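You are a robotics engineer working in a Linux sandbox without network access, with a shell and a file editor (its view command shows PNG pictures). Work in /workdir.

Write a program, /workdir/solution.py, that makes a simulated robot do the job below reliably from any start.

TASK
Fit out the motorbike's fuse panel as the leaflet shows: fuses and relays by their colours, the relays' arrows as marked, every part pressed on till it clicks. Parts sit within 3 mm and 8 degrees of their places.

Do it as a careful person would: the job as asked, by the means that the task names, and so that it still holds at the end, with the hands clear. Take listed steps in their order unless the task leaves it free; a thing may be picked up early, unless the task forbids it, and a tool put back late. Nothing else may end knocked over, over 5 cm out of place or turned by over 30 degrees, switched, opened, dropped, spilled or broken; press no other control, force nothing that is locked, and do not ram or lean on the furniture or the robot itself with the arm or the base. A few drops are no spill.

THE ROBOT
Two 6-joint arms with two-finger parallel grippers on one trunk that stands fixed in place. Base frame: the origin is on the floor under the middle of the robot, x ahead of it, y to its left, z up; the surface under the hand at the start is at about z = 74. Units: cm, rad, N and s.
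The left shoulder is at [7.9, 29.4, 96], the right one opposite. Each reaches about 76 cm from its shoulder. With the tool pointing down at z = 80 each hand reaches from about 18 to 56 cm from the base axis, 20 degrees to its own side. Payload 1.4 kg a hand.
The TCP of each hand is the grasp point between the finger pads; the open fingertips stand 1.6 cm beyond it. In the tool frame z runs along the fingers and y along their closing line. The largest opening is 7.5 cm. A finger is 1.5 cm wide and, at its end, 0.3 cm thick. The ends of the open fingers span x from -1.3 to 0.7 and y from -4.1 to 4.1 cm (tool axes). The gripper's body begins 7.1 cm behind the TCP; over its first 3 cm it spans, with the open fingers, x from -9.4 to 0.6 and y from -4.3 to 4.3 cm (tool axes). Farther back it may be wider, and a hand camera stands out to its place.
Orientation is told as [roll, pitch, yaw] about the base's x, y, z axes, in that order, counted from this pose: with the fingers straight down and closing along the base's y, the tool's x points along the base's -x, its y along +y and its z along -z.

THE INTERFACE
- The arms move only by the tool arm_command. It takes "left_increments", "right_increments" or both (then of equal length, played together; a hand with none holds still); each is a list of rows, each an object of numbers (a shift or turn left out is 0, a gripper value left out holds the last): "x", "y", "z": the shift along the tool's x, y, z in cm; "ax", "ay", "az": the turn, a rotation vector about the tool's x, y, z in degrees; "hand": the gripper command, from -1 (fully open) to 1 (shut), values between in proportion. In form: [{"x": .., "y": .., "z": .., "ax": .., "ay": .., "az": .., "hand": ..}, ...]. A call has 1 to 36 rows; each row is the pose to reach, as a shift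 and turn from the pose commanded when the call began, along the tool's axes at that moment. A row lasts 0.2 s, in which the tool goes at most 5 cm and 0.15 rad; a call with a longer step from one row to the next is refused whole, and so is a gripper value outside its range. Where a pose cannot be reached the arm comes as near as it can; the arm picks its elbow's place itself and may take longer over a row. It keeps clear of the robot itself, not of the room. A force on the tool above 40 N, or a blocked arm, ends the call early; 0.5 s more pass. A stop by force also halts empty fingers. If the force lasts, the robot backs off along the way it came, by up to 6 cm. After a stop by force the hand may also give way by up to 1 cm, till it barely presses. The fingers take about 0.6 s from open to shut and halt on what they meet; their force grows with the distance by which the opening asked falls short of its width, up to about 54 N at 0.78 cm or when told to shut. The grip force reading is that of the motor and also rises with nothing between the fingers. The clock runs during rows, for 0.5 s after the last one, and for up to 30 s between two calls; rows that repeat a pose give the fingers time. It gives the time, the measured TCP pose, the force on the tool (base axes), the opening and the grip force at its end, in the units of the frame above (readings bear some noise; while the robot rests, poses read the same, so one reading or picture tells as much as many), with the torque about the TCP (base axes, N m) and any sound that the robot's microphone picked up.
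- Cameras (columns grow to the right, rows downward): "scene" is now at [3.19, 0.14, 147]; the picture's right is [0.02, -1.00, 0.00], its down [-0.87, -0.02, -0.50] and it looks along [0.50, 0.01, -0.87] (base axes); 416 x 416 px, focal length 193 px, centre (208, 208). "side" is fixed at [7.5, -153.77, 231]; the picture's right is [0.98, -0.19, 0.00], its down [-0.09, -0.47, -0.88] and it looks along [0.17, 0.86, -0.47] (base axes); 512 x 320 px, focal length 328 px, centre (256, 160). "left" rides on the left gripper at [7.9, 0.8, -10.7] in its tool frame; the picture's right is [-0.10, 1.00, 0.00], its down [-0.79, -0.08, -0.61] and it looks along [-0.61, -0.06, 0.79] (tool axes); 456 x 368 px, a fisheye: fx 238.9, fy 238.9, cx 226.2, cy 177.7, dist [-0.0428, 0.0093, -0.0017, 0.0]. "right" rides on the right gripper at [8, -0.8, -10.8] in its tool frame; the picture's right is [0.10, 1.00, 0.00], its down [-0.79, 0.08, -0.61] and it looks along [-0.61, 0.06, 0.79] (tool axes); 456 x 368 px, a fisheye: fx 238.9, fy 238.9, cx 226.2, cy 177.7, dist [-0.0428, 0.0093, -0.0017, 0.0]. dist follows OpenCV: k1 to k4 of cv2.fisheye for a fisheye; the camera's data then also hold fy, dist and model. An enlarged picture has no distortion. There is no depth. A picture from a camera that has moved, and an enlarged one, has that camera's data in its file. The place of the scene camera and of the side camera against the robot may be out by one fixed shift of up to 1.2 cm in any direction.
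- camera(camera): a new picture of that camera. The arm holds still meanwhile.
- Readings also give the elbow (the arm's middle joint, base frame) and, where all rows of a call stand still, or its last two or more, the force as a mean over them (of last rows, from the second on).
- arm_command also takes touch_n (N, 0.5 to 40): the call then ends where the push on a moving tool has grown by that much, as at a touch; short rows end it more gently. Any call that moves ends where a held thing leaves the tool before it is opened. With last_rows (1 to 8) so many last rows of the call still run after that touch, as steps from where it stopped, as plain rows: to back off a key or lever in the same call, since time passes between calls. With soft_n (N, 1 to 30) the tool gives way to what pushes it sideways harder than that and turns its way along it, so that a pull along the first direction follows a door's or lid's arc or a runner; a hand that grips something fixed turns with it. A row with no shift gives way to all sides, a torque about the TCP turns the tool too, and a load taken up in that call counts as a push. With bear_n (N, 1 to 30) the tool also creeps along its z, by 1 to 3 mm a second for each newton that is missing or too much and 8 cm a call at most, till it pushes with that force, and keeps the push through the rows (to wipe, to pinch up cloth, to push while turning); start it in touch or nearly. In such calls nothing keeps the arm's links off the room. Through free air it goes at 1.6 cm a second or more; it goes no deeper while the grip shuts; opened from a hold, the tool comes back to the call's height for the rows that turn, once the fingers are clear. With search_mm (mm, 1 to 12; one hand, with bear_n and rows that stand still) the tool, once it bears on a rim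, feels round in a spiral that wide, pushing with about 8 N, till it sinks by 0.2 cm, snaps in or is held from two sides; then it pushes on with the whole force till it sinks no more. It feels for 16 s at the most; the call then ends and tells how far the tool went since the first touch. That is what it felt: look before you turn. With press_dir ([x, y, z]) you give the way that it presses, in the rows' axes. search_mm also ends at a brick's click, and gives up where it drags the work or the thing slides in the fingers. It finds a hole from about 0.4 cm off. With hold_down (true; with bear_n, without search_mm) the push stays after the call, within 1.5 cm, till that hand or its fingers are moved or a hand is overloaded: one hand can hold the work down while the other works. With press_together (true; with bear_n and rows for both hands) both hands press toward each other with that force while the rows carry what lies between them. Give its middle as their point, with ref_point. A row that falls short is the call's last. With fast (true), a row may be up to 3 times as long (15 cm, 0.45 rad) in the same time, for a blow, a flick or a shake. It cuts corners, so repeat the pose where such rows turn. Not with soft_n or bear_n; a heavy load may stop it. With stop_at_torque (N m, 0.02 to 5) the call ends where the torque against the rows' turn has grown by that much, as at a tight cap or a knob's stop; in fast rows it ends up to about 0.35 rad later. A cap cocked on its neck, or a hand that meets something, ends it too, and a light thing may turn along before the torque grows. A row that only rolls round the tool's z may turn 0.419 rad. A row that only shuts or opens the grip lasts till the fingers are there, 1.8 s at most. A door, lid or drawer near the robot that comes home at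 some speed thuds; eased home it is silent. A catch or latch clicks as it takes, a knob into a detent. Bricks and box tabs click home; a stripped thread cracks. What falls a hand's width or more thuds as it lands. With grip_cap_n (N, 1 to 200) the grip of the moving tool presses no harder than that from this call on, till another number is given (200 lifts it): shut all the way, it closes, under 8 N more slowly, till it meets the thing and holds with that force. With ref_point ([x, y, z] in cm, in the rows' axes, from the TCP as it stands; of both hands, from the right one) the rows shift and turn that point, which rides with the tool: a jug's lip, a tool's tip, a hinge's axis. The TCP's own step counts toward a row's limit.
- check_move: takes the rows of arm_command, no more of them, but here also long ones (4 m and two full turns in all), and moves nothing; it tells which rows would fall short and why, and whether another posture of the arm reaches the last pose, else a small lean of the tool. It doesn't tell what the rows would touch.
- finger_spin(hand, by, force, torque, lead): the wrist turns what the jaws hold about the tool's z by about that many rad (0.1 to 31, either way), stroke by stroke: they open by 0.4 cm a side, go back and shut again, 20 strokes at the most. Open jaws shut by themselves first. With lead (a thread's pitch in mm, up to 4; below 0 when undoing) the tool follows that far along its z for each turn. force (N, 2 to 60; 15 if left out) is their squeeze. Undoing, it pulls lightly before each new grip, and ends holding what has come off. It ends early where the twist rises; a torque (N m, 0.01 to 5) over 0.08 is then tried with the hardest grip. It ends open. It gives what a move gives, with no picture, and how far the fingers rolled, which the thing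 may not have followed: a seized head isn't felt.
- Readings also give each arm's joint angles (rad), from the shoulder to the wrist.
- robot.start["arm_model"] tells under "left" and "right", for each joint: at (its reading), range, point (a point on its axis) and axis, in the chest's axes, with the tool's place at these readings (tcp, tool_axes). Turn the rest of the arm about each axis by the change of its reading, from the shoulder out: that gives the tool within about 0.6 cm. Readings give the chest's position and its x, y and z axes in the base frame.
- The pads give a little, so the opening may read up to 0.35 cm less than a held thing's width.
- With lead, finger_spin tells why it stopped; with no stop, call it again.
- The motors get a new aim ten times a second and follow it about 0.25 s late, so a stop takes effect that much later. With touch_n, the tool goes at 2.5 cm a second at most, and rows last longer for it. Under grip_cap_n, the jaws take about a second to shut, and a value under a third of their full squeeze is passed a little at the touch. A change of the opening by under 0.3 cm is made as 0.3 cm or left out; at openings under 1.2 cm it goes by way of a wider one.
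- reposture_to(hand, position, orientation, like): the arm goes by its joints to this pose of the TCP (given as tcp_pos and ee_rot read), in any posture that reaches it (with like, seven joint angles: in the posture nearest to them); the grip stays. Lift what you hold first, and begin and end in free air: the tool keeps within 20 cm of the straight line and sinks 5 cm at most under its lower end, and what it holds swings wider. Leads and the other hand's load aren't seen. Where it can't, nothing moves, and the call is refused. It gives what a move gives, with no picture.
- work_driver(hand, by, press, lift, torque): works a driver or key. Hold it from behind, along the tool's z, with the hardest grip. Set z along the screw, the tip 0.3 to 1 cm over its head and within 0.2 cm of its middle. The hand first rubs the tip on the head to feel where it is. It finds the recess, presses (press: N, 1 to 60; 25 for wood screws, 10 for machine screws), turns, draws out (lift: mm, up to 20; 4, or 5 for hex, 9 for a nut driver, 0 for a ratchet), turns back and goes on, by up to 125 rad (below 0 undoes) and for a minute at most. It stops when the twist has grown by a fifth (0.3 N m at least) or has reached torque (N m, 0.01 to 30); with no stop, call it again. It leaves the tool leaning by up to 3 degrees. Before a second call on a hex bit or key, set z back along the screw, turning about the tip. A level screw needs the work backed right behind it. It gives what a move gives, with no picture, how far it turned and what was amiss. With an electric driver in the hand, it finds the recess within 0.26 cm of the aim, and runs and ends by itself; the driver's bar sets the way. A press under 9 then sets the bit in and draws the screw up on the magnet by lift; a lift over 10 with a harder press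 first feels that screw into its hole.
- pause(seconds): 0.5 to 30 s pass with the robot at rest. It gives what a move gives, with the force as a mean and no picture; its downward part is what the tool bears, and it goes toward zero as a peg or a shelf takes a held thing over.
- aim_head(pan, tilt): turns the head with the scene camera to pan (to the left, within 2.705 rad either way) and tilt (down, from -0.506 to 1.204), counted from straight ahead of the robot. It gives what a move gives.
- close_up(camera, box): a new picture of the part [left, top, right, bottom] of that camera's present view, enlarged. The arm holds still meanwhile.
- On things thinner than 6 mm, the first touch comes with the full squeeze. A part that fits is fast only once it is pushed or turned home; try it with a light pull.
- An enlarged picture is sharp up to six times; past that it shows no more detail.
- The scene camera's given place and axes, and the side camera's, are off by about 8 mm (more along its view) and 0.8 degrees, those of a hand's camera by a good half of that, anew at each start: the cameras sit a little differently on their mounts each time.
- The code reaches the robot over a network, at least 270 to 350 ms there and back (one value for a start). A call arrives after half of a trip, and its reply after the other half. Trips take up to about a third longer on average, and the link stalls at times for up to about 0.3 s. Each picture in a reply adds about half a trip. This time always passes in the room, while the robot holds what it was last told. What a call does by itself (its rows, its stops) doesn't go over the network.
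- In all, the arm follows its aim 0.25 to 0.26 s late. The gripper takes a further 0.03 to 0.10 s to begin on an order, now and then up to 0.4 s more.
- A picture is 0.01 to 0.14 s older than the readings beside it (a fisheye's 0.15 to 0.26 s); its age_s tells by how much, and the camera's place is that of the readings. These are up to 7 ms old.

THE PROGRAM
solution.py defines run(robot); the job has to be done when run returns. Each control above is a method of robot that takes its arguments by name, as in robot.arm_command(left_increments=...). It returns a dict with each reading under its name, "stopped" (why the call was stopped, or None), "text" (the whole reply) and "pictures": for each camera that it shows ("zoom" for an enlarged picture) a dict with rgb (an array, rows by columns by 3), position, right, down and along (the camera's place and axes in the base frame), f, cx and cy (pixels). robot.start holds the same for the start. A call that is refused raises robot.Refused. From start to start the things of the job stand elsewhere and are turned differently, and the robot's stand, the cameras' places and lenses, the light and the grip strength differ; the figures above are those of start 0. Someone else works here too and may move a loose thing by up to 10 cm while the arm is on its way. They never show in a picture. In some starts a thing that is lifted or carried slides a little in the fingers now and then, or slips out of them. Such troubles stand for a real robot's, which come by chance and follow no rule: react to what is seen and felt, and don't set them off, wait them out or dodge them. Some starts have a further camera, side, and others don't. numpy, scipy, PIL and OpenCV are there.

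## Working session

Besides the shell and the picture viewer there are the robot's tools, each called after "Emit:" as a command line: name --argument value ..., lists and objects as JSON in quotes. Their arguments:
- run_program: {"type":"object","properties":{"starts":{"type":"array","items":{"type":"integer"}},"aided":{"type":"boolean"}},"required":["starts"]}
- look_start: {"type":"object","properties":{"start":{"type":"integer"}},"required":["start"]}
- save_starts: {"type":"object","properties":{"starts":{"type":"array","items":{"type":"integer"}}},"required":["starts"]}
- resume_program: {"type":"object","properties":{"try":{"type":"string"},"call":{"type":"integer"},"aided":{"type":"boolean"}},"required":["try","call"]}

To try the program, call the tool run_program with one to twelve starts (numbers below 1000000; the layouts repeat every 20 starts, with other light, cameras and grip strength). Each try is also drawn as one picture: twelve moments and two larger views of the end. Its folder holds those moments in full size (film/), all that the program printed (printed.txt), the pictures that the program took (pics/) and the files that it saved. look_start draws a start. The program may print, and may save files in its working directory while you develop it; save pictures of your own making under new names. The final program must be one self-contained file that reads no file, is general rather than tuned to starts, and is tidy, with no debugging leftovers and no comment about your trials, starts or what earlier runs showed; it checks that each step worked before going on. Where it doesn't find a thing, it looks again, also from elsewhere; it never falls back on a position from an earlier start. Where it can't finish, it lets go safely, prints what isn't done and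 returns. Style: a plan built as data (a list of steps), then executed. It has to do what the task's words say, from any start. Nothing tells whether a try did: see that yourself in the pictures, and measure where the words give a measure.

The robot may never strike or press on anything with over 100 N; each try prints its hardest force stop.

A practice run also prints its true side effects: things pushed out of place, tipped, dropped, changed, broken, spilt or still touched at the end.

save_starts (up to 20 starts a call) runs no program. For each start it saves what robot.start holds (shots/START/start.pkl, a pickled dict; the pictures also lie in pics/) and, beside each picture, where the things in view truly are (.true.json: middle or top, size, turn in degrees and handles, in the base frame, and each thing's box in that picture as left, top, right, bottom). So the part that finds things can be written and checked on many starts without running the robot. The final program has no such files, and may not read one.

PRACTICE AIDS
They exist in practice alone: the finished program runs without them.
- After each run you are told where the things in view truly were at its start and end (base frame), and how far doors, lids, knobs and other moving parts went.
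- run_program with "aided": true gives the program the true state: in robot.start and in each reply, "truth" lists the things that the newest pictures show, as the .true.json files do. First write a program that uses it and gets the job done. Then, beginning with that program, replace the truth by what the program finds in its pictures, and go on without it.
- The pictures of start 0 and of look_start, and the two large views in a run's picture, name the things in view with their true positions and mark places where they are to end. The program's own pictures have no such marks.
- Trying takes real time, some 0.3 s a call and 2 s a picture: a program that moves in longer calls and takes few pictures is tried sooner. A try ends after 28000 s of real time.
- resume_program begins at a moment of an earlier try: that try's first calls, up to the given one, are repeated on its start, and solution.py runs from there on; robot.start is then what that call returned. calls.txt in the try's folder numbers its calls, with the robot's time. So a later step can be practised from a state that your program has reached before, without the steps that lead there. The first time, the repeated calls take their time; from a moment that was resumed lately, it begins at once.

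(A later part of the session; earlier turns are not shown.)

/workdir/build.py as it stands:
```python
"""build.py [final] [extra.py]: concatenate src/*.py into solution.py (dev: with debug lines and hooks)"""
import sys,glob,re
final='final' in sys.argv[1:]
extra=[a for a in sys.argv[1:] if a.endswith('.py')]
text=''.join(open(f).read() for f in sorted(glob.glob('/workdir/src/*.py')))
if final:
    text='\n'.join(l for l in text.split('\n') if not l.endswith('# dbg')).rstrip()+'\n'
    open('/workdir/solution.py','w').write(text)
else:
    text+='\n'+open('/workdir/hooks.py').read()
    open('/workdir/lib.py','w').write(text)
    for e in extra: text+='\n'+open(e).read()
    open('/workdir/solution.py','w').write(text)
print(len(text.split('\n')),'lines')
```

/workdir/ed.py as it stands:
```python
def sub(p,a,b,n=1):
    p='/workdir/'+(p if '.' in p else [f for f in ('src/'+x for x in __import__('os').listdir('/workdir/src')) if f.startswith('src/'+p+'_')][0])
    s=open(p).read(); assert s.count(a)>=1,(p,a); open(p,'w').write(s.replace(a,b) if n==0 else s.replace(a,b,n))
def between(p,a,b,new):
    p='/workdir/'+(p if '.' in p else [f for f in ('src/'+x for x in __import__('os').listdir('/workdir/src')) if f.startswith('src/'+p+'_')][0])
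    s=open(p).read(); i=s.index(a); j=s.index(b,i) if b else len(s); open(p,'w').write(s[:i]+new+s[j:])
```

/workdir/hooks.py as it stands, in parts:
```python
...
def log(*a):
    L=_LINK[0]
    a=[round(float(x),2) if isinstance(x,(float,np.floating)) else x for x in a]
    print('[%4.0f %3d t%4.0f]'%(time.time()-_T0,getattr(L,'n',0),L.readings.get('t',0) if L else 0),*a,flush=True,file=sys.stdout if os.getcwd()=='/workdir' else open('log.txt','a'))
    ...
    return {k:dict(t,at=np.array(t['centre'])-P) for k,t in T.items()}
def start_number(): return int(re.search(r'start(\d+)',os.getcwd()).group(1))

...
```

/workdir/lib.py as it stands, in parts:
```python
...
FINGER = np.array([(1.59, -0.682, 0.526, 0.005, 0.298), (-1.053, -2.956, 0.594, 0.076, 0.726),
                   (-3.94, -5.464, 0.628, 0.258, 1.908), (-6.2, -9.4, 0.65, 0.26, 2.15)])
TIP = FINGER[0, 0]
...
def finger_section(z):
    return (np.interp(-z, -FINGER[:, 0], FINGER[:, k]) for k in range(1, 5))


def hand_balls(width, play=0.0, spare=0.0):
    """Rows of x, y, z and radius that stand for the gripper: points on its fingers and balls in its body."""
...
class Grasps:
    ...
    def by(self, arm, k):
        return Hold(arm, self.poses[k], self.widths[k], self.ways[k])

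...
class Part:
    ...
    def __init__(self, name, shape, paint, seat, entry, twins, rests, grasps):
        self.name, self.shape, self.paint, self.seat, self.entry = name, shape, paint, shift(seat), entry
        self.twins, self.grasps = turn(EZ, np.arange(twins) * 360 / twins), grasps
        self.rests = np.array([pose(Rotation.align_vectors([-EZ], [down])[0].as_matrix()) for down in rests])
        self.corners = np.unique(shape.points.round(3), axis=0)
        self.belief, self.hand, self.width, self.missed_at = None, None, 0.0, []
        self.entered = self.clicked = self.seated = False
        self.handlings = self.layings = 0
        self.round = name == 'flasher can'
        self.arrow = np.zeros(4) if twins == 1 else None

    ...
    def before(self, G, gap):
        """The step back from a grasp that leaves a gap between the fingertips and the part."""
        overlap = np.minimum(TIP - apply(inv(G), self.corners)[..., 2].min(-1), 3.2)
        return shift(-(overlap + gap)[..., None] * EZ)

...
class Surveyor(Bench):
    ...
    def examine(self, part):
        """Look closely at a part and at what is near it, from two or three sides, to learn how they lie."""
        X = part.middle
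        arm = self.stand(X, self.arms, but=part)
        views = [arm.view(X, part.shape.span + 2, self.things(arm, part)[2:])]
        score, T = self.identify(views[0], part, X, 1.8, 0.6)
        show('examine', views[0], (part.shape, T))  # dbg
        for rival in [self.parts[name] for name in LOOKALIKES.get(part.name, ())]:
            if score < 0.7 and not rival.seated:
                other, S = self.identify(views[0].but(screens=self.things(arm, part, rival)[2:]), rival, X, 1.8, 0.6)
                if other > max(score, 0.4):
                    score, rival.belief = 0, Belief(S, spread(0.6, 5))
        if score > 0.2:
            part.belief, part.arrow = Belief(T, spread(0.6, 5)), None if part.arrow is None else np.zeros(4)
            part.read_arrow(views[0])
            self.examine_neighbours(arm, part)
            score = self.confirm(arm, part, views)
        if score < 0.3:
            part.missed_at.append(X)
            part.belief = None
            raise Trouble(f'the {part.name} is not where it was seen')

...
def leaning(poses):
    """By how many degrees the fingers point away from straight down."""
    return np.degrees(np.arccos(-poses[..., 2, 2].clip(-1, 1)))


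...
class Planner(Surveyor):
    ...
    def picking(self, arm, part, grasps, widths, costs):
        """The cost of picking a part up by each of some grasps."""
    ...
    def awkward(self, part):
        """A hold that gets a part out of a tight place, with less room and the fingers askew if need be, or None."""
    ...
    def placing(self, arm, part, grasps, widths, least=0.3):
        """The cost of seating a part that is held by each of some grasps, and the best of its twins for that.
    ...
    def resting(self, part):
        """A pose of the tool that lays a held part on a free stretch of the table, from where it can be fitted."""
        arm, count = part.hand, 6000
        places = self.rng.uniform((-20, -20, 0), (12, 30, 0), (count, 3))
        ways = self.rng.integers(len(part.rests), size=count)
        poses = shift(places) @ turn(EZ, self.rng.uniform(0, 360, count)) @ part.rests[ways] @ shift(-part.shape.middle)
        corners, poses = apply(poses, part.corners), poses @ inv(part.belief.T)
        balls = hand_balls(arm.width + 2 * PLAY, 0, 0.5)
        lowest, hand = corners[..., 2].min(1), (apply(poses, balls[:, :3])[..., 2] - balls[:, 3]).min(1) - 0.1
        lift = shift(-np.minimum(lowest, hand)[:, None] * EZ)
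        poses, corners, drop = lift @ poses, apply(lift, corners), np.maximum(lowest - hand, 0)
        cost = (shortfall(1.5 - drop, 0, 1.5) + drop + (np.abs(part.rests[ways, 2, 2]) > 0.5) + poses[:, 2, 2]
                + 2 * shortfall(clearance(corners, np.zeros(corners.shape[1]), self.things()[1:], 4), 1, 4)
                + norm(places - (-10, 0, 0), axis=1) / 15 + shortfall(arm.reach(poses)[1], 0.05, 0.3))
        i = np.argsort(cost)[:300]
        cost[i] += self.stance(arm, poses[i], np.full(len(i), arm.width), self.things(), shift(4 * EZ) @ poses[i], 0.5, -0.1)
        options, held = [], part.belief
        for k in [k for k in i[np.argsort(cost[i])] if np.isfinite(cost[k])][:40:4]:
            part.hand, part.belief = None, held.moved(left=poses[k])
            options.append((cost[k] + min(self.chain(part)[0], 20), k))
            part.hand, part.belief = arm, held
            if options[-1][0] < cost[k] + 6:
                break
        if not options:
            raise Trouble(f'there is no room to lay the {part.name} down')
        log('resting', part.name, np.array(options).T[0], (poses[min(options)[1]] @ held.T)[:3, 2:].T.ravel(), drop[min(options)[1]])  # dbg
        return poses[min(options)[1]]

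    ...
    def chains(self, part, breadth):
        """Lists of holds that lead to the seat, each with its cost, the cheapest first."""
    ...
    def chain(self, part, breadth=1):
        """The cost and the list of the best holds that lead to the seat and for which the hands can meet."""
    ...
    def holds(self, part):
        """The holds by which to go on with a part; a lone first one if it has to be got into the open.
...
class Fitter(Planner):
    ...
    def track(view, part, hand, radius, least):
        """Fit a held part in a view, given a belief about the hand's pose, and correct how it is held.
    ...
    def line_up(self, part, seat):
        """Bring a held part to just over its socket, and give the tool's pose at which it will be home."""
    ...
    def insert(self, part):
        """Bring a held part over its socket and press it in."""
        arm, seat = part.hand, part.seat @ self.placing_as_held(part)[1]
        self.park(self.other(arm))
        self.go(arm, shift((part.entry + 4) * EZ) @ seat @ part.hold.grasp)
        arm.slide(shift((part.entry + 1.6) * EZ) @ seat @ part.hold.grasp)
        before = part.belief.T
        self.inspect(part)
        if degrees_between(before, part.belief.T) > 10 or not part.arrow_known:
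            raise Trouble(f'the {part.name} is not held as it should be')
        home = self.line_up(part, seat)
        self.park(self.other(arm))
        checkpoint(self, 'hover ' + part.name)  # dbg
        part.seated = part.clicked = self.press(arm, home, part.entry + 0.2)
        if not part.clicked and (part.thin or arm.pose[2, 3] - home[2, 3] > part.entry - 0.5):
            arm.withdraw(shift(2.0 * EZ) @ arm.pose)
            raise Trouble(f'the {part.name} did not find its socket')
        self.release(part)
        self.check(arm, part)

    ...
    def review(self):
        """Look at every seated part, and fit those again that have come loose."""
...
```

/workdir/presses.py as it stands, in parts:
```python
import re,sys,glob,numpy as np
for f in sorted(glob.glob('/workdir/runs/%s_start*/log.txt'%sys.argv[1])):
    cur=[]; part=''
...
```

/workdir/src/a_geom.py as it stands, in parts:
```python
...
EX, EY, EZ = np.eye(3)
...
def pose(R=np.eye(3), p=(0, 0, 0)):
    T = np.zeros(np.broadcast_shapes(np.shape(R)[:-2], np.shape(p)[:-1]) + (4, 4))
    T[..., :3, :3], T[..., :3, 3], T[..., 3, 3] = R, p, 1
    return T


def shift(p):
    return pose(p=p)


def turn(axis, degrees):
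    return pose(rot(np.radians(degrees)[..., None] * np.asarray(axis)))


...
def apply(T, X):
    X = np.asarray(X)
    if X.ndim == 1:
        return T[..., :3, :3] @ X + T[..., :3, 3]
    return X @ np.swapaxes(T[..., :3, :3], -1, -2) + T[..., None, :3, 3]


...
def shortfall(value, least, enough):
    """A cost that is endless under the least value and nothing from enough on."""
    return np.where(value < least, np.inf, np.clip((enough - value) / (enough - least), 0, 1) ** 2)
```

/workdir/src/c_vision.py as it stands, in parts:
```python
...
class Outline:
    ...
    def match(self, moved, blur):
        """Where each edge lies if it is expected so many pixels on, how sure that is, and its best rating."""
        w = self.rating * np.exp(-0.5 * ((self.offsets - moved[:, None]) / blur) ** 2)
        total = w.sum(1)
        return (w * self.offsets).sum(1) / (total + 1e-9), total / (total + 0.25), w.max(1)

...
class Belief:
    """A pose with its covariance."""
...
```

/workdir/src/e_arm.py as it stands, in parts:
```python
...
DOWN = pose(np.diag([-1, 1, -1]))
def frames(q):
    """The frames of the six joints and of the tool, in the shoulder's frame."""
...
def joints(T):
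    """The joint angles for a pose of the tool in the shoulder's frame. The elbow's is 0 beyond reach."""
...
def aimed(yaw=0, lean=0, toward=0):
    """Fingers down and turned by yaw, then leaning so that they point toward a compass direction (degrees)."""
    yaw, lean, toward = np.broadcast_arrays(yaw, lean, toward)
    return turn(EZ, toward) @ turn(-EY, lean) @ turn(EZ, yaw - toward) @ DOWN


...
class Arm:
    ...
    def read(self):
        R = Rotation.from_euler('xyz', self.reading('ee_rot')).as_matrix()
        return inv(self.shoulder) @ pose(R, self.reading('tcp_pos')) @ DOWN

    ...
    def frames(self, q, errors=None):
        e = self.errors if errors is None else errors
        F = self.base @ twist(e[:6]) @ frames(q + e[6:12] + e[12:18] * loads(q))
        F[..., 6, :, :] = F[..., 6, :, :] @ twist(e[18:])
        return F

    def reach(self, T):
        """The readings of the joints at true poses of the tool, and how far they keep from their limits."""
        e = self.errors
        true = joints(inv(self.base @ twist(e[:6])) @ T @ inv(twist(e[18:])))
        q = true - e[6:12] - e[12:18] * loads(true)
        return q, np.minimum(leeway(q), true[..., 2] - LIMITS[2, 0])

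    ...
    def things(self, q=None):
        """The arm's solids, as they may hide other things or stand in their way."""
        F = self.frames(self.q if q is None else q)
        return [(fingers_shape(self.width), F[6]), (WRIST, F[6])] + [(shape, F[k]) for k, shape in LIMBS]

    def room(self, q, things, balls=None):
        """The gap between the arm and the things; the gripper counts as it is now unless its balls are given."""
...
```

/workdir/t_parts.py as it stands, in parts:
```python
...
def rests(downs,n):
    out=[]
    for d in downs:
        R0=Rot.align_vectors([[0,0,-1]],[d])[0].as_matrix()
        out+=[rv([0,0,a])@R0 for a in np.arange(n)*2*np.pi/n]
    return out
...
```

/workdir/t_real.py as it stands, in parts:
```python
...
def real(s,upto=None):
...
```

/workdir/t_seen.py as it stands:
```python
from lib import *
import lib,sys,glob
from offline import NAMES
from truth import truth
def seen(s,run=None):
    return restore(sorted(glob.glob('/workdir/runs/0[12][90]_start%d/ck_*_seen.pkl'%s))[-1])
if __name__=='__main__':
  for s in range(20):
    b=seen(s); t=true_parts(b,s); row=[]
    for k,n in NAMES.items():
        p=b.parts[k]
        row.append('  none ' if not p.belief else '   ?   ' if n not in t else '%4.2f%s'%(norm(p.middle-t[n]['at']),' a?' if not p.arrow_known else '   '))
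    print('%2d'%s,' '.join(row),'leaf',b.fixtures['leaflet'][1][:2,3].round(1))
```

```bash
cd /workdir && python3 - <<'EOF'
from ed import *
sub('j',"""        if not part.clicked and (part.thin or arm.pose[2, 3] - home[2, 3] > part.entry - 0.5):
""","""        part.presses += 1
        if not part.clicked and part.presses % 2 and (part.thin or arm.pose[2, 3] - home[2, 3] > part.entry - 0.5):
""")
sub('f',"self.handlings = self.layings = 0","self.handlings = self.layings = self.presses = 0")
EOF
python3 build.py; cat > /tmp/t.py <<'EOF'
import sys; sys.path.insert(0,'/workdir')
from t_real import *
import time
for s,k in ((1,'red fuse'),(11,'flasher can'),(5,'flasher can'),(19,'white relay')):
    b=real(s,k); p=b.parts[k]; g=p.grasps
    print(s,k,p.middle,p.pose[:3,2],[int(np.isfinite(b.picking(a,p,g.poses,g.widths,g.costs)).sum()) for a in b.arms],[int(np.isfinite(b.placing(a,p,g.poses,g.widths)[0]).sum()) for a in b.arms],len(b.chains(p,3)))
    h=b.awkward(p); arm=h.arm
    q=arm.reach(shift(4*EZ)@p.pose@h.grasp)[0]; F=arm.shoulder@frames(q)[6]@inv(DOWN)
    b.link.readings=dict(b.link.readings,**{arm.name+'_tcp_pos':F[:3,3],arm.name+'_ee_rot':Rotation.from_matrix(F[:3,:3]).as_euler('xyz'),arm.name+'_gripper_width':h.width})
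    p.hand,arm.held,p.belief=arm,p,Belief(inv(h.grasp),np.eye(6)*1e-4)
    t=time.time(); print(' holds',len(b.holds(p)),time.time()-t)
    t=time.time()
    try: b.resting(p)
    except Trouble as e: print(e)
    print(' ',time.time()-t)
EOF
python3 /tmp/t.py 2>&1 | sed -E 's/^\[[^]]*\]//' | cut -c1-200
```

```text
2151 lines
1 red fuse [-19.64  13.2    0.29] [-0.99  0.16  0.03] [0, 0] [272, 38] 0
 awkward left 0.4 0.41 [  3.   -97.29   0.52   0.07  -0.62   0.69] 9.06
 awkward right 22.99 -0.85 [  3.   -94.04   1.21   0.09  -0.32   0.21] 5.86
 chain red fuse inf [] []
 chain red fuse inf [] []
 holds 0 5.97850227355957
 chain red fuse 5.38 [('right', [0.0, 1.0, 0.3], [-1.0, 0.0, 0.0], [0.0, 0.2, -0.4]), ('left', [0.3, 0.0, -1.0], [0.0, -1.0, 0.0], [0.6, -0.0, 1.1])] [1.5]
 resting red fuse [5.] [  0.22   0.98   0.   -11.48  -1.17   0.27] 0.0
  6.651423454284668
11 flasher can [13.38 -2.76  1.53] [ 0.04 -1.   -0.02] [0, 0] [24, 24] 0
 awkward left 1.62 0.4 [   5.   -114.7     0.61   -0.04    4.28    7.22] 29.9
 awkward right 2.03 0.38 [ 4.   74.95  0.6  -0.17 -8.96 -3.92] 28.0
 chain flasher can 3.94 [('left', [0.4, 0.8, 0.4], [0.9, -0.4, -0.1], [0.2, 0.4, 1.9]), ('right', [-0.3, 0.2, -0.9], [0.5, 0.9, 0.0], [-0.6, 0.3, 2.1])] [1.2]
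 holds 2 1.3140270709991455
 chain flasher can 4.66 [('left', [0.5, 0.9, 0.1], [0.9, -0.5, 0.0], [0.3, 0.6, 1.6]), ('right', [-0.3, 0.2, -0.9], [0.5, 0.9, 0.0], [-0.6, 0.3, 2.1])] [1.2]
 resting flasher can [5.75] [ -0.8   -0.6    0.   -15.23  28.08   1.57] 0.07
  3.9438085556030273
5 flasher can [ 6.27 12.91  1.75] [-0.34 -0.9   0.27] [0, 0] [8, 26] 0
 awkward left 1.34 0.4 [ 9.   87.05  0.57 -0.23  2.82 -1.49] 26.93
 awkward right 3.26 0.18 [  8.   -44.8    0.53   0.17   2.46   3.61] 39.06
 chain flasher can 6.38 [('left', [0.5, -0.9, -0.1], [0.9, 0.5, 0.0], [0.1, -0.2, 2.2]), ('right', [-0.4, -0.2, 0.9], [-0.5, 0.9, 0.0], [-0.0, -0.0, 2.0]), ('left', [0.4, -0.3, -0.9], [0.5, 0.9, 0.0],
 holds 3 2.402897834777832
 chain flasher can 5.15 [('left', [1.0, 0.0, 0.2], [0.0, 1.0, 0.0], [1.7, 0.0, 0.6]), ('right', [0.0, -0.5, -0.9], [1.0, 0.0, 0.0], [-0.0, -0.2, 2.1])] [1.2]
 resting flasher can [7.6] [ 0.72  0.7   0.   -7.09 24.03  2.22] 0.72
  3.286273717880249
19 white relay [ 4.75 22.48  1.43] [ 0.99 -0.14 -0.01] [0, 0] [8, 2] 0
 awkward left 1.59 0.34 [  2.   109.53   0.92  -0.47  -1.44  -4.69] 18.9
 awkward right 23.79 -0.88 [ 2.   84.18  0.95  0.26 -0.19  0.08] 6.49
 chain white relay 6.13 [('left', [0.0, 0.9, 0.3], [-1.0, 0.0, -0.1], [-0.2, 0.9, 3.5]), ('right', [-1.0, 0.0, 0.0], [0.0, 1.0, 0.0], [-1.2, 0.0, 0.6]), ('left', [0.5, 0.0, -0.9], [0.0, 1.0, 0.0], [0.
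 holds 3 2.4489357471466064
 chain white relay 4.98 [('right', [0.0, 1.0, 0.0], [1.0, 0.0, 0.0], [0.0, 1.0, 1.3]), ('left', [0.5, 0.0, -0.9], [0.0, 1.0, 0.0], [0.1, 0.0, 2.2])] [1.2]
 resting white relay [4.69] [ -0.4   -0.92   0.   -11.81  -0.96   1.43] 0.0
  3.677525043487549
```

```bash
cd /workdir && python3 - <<'EOF'
from ed import *
between('f',"    @staticmethod\n    def hold(face","    def by(self",'''    @staticmethod
    def hold(face, ways):
        """The poses for some ways on one pair of faces, and three measures of each.

        They are how widely the pads bear, how far from the middle, and how far they reach over the faces' edges.
        """
        frame, width, (breadth, height, reach), points, _ = face
        _, lean, depth, aside, roll, yaw = ways.T
        c, s = np.abs(np.cos(np.radians(lean))), np.abs(np.sin(np.radians(lean)))
        tip = np.c_[aside * (c * breadth + s * height) - FINGER[0, 1:3].mean(), 0 * c,
                    (depth - 0.5) * (c * height + s * reach) - TIP]
        G, inside = aimed(lean=lean) @ turn(EX, roll) @ turn(EZ, yaw) @ shift(tip), np.inf
        for side in (-0.5, 0.5):
            x, _, z = np.moveaxis(apply(inv(G), points + side * width * EY), -1, 0)
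            a, b, _, _ = finger_section(z)
            inside = np.minimum(inside, np.min([x - a, b - x, TIP - z, z - TIP + 2.6], 0))
        share = (inside > 0) / np.maximum((inside > 0).sum(1, keepdims=True), 1)
        centre = share @ points
        return frame @ G, (share * norm(points - centre[:, None], axis=2)).sum(1), np.abs(centre[:, 0]), inside.max(1)

    def at(self, ways):
        poses, widths, costs = np.zeros((len(ways), 4, 4)), np.zeros(len(ways)), np.zeros(len(ways))
        for k in np.unique(ways[:, 0]).astype(int):
            i, face = ways[:, 0] == k, self.faces[k]
            poses[i], firm, off, bite = self.hold(face, ways[i])
            firm /= self.firmest[k]
            widths[i], costs[i] = face[1], face[4] + 0.4 * off - np.log(firm + 1e-6) + 1.5 * shortfall(bite, 0.2, 0.55)
            costs[np.flatnonzero(i)[firm < 0.4]] = np.inf
        return poses, widths, costs + (ways[:, 4:] ** 2).sum(1) / 150

''')
EOF
python3 build.py; cat > /tmp/t.py <<'EOF'
import sys; sys.path.insert(0,'/workdir')
from t_real import *
import time,lib
lib.log=lambda *a:0
for s,k in ((1,'red fuse'),(11,'flasher can'),(5,'flasher can'),(19,'white relay')):
    b=real(s,k); p=b.parts[k]; g=p.grasps
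    h=b.awkward(p); arm=h.arm; T=(p.pose@h.grasp)[None]; away=T@p.before(h.grasp,2.5); th=b.things(but=p)
    (q,m),(bk,m2)=arm.reach(T),arm.reach(away); B=hand_balls(h.width,0,.5)
    print(s,k,m,m2,arm.room(q,th[:1],B),arm.room(q,th[1:],B),arm.room((2*q+bk)/3,th[1:],B),arm.room(bk,th[1:],B),b.picking(arm,p,h.grasp[None],np.array([h.width]),np.zeros(1)),len(g.poses))
    print([ (i,round(float(arm.room(q,[t],B)[0]),2)) for i,t in enumerate(th) if arm.room(q,[t],B)[0]<1])
def hold(b,p,arm,G,w):
    F=arm.shoulder@frames(joints(shift((32,-20*arm.side,-5))@aimed()))[6]@inv(DOWN)
    b.link.readings=dict(b.link.readings,**{arm.name+'_tcp_pos':F[:3,3],arm.name+'_ee_rot':Rotation.from_matrix(F[:3,:3]).as_euler('xyz'),arm.name+'_gripper_width':w})
    p.hand,arm.held,p.belief=arm,p,Belief(inv(G),np.eye(6)*1e-4)
b=real(3,'yellow fuse'); p=b.parts['yellow fuse']; g=p.grasps; b.chain=lambda p:(3,)
for k in np.random.default_rng(0).integers(len(g.poses),size=24):
    hold(b,p,b.arms[1],g.poses[k],g.widths[k])
    try: b.resting(p); print('ok',end=' ')
    except Trouble: print(g.ways[k,:4],end=' ')
EOF
python3 /tmp/t.py 2>&1 | cut -c1-600
```

```text
2155 lines
1 red fuse [0.56] [0.61] [-0.06] [0.2] [0.81] [1.83] [1.7] 2844
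[(0, -0.06), (1, 0.2), (7, 0.44)]
11 flasher can [0.11] [0.42] [0.18] [0.2] [0.22] [1.93] [inf] 5064
[(0, 0.18), (2, 0.45), (3, 0.68), (8, 0.43), (9, 0.2)]
5 flasher can [0.64] [0.63] [0.96] [0.37] [0.62] [2.32] [1.58] 5064
[(0, 0.96), (2, 0.37), (5, 0.62), (8, 0.47)]
19 white relay [0.27] [0.43] [0.96] [0.35] [0.37] [3.] [1.53] 2966
[(0, 0.96), (5, 0.35)]
[  3.   120.     0.92  -0.16] ok [  2.   -75.     0.92   0.  ] ok ok [   0.   -120.      0.7     0.16] [  0.   -60.     0.5   -0.48] ok ok [ 3.   60.    0.5   0.32] ok ok [  2.   -90.     0.92   0.48] ok ok ok ok ok ok [  4.   150.     0.7    0.16] ok [ 3.   60.    0.7   0.48] ok ok 
```

```bash
cd /workdir && python3 - <<'EOF'
from ed import *
sub('i',"""        ways = self.rng.integers(len(part.rests), size=count)
        poses = shift(places) @ turn(EZ, self.rng.uniform(0, 360, count)) @ part.rests[ways] @ shift(-part.shape.middle)
""","""        rests = self.rng.choice(part.rests, count) @ self.rng.choice(part.twins, count)
        poses = shift(places) @ turn(EZ, self.rng.uniform(0, 360, count)) @ rests @ shift(-part.shape.middle)
""")
sub('i',"np.abs(part.rests[ways, 2, 2])","np.abs(rests[:, 2, 2])")
EOF
python3 build.py; python3 /tmp/t.py 2>&1 | tail -1 | cut -c1-600; echo
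(python3 t_real.py "range(0,10)" > /tmp/r0.txt 2>&1 &) ; timeout 500 python3 t_real.py "range(10,18)" > /tmp/r1.txt 2>&1; cat /tmp/r0.txt /tmp/r1.txt | grep -v slack | cut -c1-150
```

```text
2155 lines
ok ok ok ok ok ok ok ok ok ok ok ok ok ok ok ok ok ok ok ok ok ok ok ok 

 0  4.7/2   5.6/3e  5.0/2e  1.7/2   4.3/2   4.3/2   4.6/2   5.2/2   2.8/1  35s
 1  5.0/3e  5.2/3   3.6/2   1.7/2   4.5/2   3.9/2   inf/1   inf/1   1.3/1  66s 
 2  4.5/3   5.2/3e  inf/1   2.0/2   6.1/3   8.2/3   6.2/2   4.0/2   1.0/1  68s 
 3  5.4/3e  4.7/3   5.9/3e  1.7/2   4.8/2   6.9/2   7.2/2   8.6/2   1.2/1  45s
 4  5.1/3e  6.0/3   3.9/2   2.0/2   6.4/2   inf/1   7.1/2   5.9/3   1.1/1  62s 
 5  5.2/2   5.3/2   8.6/3   2.0/2   4.1/2   4.8/2   7.3/2   5.5/2   1.3/1  37s
 6  9.0/3e  8.1/3e  6.9/3e  5.3/3e  4.3/2   4.3/1   4.6/2   6.1/2   4.1/1  50s
10  5.6/2   5.7/3   inf/1e  3.2/2   5.2/2   5.0/2   4.7/2   6.8/2   2.4/1  41s 
11  5.3/3   6.2/3   inf/1   2.2/2   5.2/2   6.2/2  10.7/3e  4.0/2   1.2/1  67s 
12  5.0/3   2.3/1   9.8/3   2.4/2   5.6/2   3.9/2   7.4/2   5.6/2   1.5/1  35s
13  2.3/1   5.3/3   5.1/2   0.9/1   7.0/3   5.8/2   6.9/2  12.1/3e  1.4/1  48s
14  4.9/3   5.0/3   5.1/2   0.9/1   5.5/2   3.9/2   7.4/2   8.0/3   1.3/1  45s
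15  5.4/2   5.8/2   5.7/3e  1.8/2   6.2/2   8.0/2   7.0/2   4.2/2   1.3/1  46s
16  6.6/2   7.9/3   6.6/2   2.9/2   6.1/2   5.1/2   6.7/2   9.2/2   1.2/1  39s
17  4.7/3   5.4/3e  4.8/2   2.1/2   6.1/2   5.1/2   5.7/2   6.6/3   1.7/1  48s
```

```bash
cd /workdir && cat > /tmp/t.py <<'EOF'
import sys; sys.path.insert(0,'/workdir')
from t_real import *
for s,k in ((3,'yellow fuse'),(3,'red fuse'),(3,'blue fuse'),(14,'red fuse'),(15,'green fuse'),(16,'blue fuse')):
    b=real(s,k); p=b.parts[k]; g=p.grasps; c,h=b.chain(p)
    own=[g.at(x.way[None])[2] for x in h]
    print('     own',np.ravel(own),'pick',b.picking(h[0].arm,p,h[0].grasp[None],np.array([h[0].width]),own[0]),'lean',leaning(p.pose@h[0].grasp).round(),'place',b.placing(h[-1].arm,p,h[-1].grasp[None],np.array([h[-1].width]))[0],'bite',[g.hold(g.faces[int(x.way[0])],x.way[None])[3].round(2)[0] for x in h])
EOF
python3 /tmp/t.py 2>&1 | sed -E 's/^\[[^]]*\]//; s/np.float64//g' | cut -c1-230
```

```text
 chain yellow fuse 4.7 [('left', [0.0, 1.0, 0.0], [1.0, 0.0, 0.0], [0.0, 0.3, 0.2]), ('right', [-0.4, 0.0, -0.9], [0.0, -1.0, 0.0], [-0.1, 0.0, 0.7])] [1.2]
     own [0.45 0.56] pick [0.91] lean 2.0 place [1.43] bite [(0.52), (0.51)]
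 chain red fuse 7.05 [('left', [0.0, 1.0, 0.1], [1.0, 0.0, 0.0], [0.0, 0.3, 0.3]), ('right', [-0.6, 0.0, -0.8], [0.0, -1.0, 0.0], [-0.2, 0.0, 0.7])] [1.2]
     own [0.46 0.59] pick [1.64] lean 9.0 place [3.] bite [(0.58), (0.54)]
 chain blue fuse 8.78 [('left', [0.0, 1.0, -0.2], [1.0, 0.0, 0.0], [0.0, 0.2, 0.2]), ('right', [0.7, 0.0, -0.7], [0.0, 1.0, 0.0], [0.3, 0.0, 0.9])] [1.2]
     own [0.49 0.85] pick [1.72] lean 8.0 place [4.11] bite [(0.49), (0.45)]
 chain red fuse 7.31 [('left', [0.0, 1.0, 0.2], [-1.0, 0.0, 0.0], [0.0, 0.4, -0.5]), ('right', [-0.6, 0.0, -0.8], [0.0, -1.0, 0.0], [-0.2, 0.0, 0.9])] [1.4]
     own [0.71 1.  ] pick [1.74] lean 13.0 place [2.14] bite [(0.51), (0.42)]
 chain green fuse 8.21 [('left', [0.0, 0.9, -0.5], [1.0, 0.0, 0.0], [0.0, 0.2, 0.2]), ('right', [-0.2, 0.0, -1.0], [0.0, -1.0, 0.0], [0.2, -0.0, 0.9])] [2.6]
     own [0.47 1.05] pick [3.28] lean 27.0 place [0.18] bite [(0.48), (0.36)]
 chain blue fuse 9.37 [('right', [0.0, 0.9, -0.4], [1.0, 0.0, 0.0], [0.0, 0.1, 0.2]), ('left', [-0.2, 0.0, -1.0], [0.0, -1.0, 0.0], [0.2, -0.0, 0.9])] [3.4]
     own [0.66 0.94] pick [3.89] lean 27.0 place [0.23] bite [(0.41), (0.38)]
```

```bash
cd /workdir
cat > sumrun.py <<'EOF'
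"""sumrun.py RUN : one line per start with troubles"""
import re,sys,glob
for f in sorted(glob.glob('/workdir/runs/%s_start*/log.txt'%sys.argv[1]),key=lambda f:int(re.search(r'start(\d+)',f)[1])):
    L=open(f).read().split('\n'); out=[]; n=0
    for l in L:
        m=re.match(r'\[ *\d+ +(\d+) t *\d+\] +(TROUBLE|FAILED|CRASH|resting|awkward left|TEXT|STOPPED) ?(.*)',l)
        n+='SEATED' in l
        if m and m[2]=='TEXT':
            if 'pop' in l or 'thud' in l or 'reach' in l or 'meet' in l: out.append(m[1]+':'+' '.join(re.findall('pop|thud|out of reach|meet',l)[:1]))
        elif m and m[2] in('resting','awkward left'): out.append(m[1]+':'+m[2][:4])
        elif m and m[2]=='STOPPED': out.append(m[1]+':STOP'+''.join(re.findall(r'\d+ N|held thing|blocked',l)))
        elif m: out.append(m[1]+':'+('' if m[2]=='TROUBLE' else m[2]+' ')+m[3].replace('the ','').replace('is not where it was seen','moved').replace(' hand','')[:44])
    print(re.search(r'start(\d+)',f)[1],'seated',n,'END' if 'END' in L[-2] else '',' | '.join(out))
EOF
python3 build.py
```

```text
2155 lines
```

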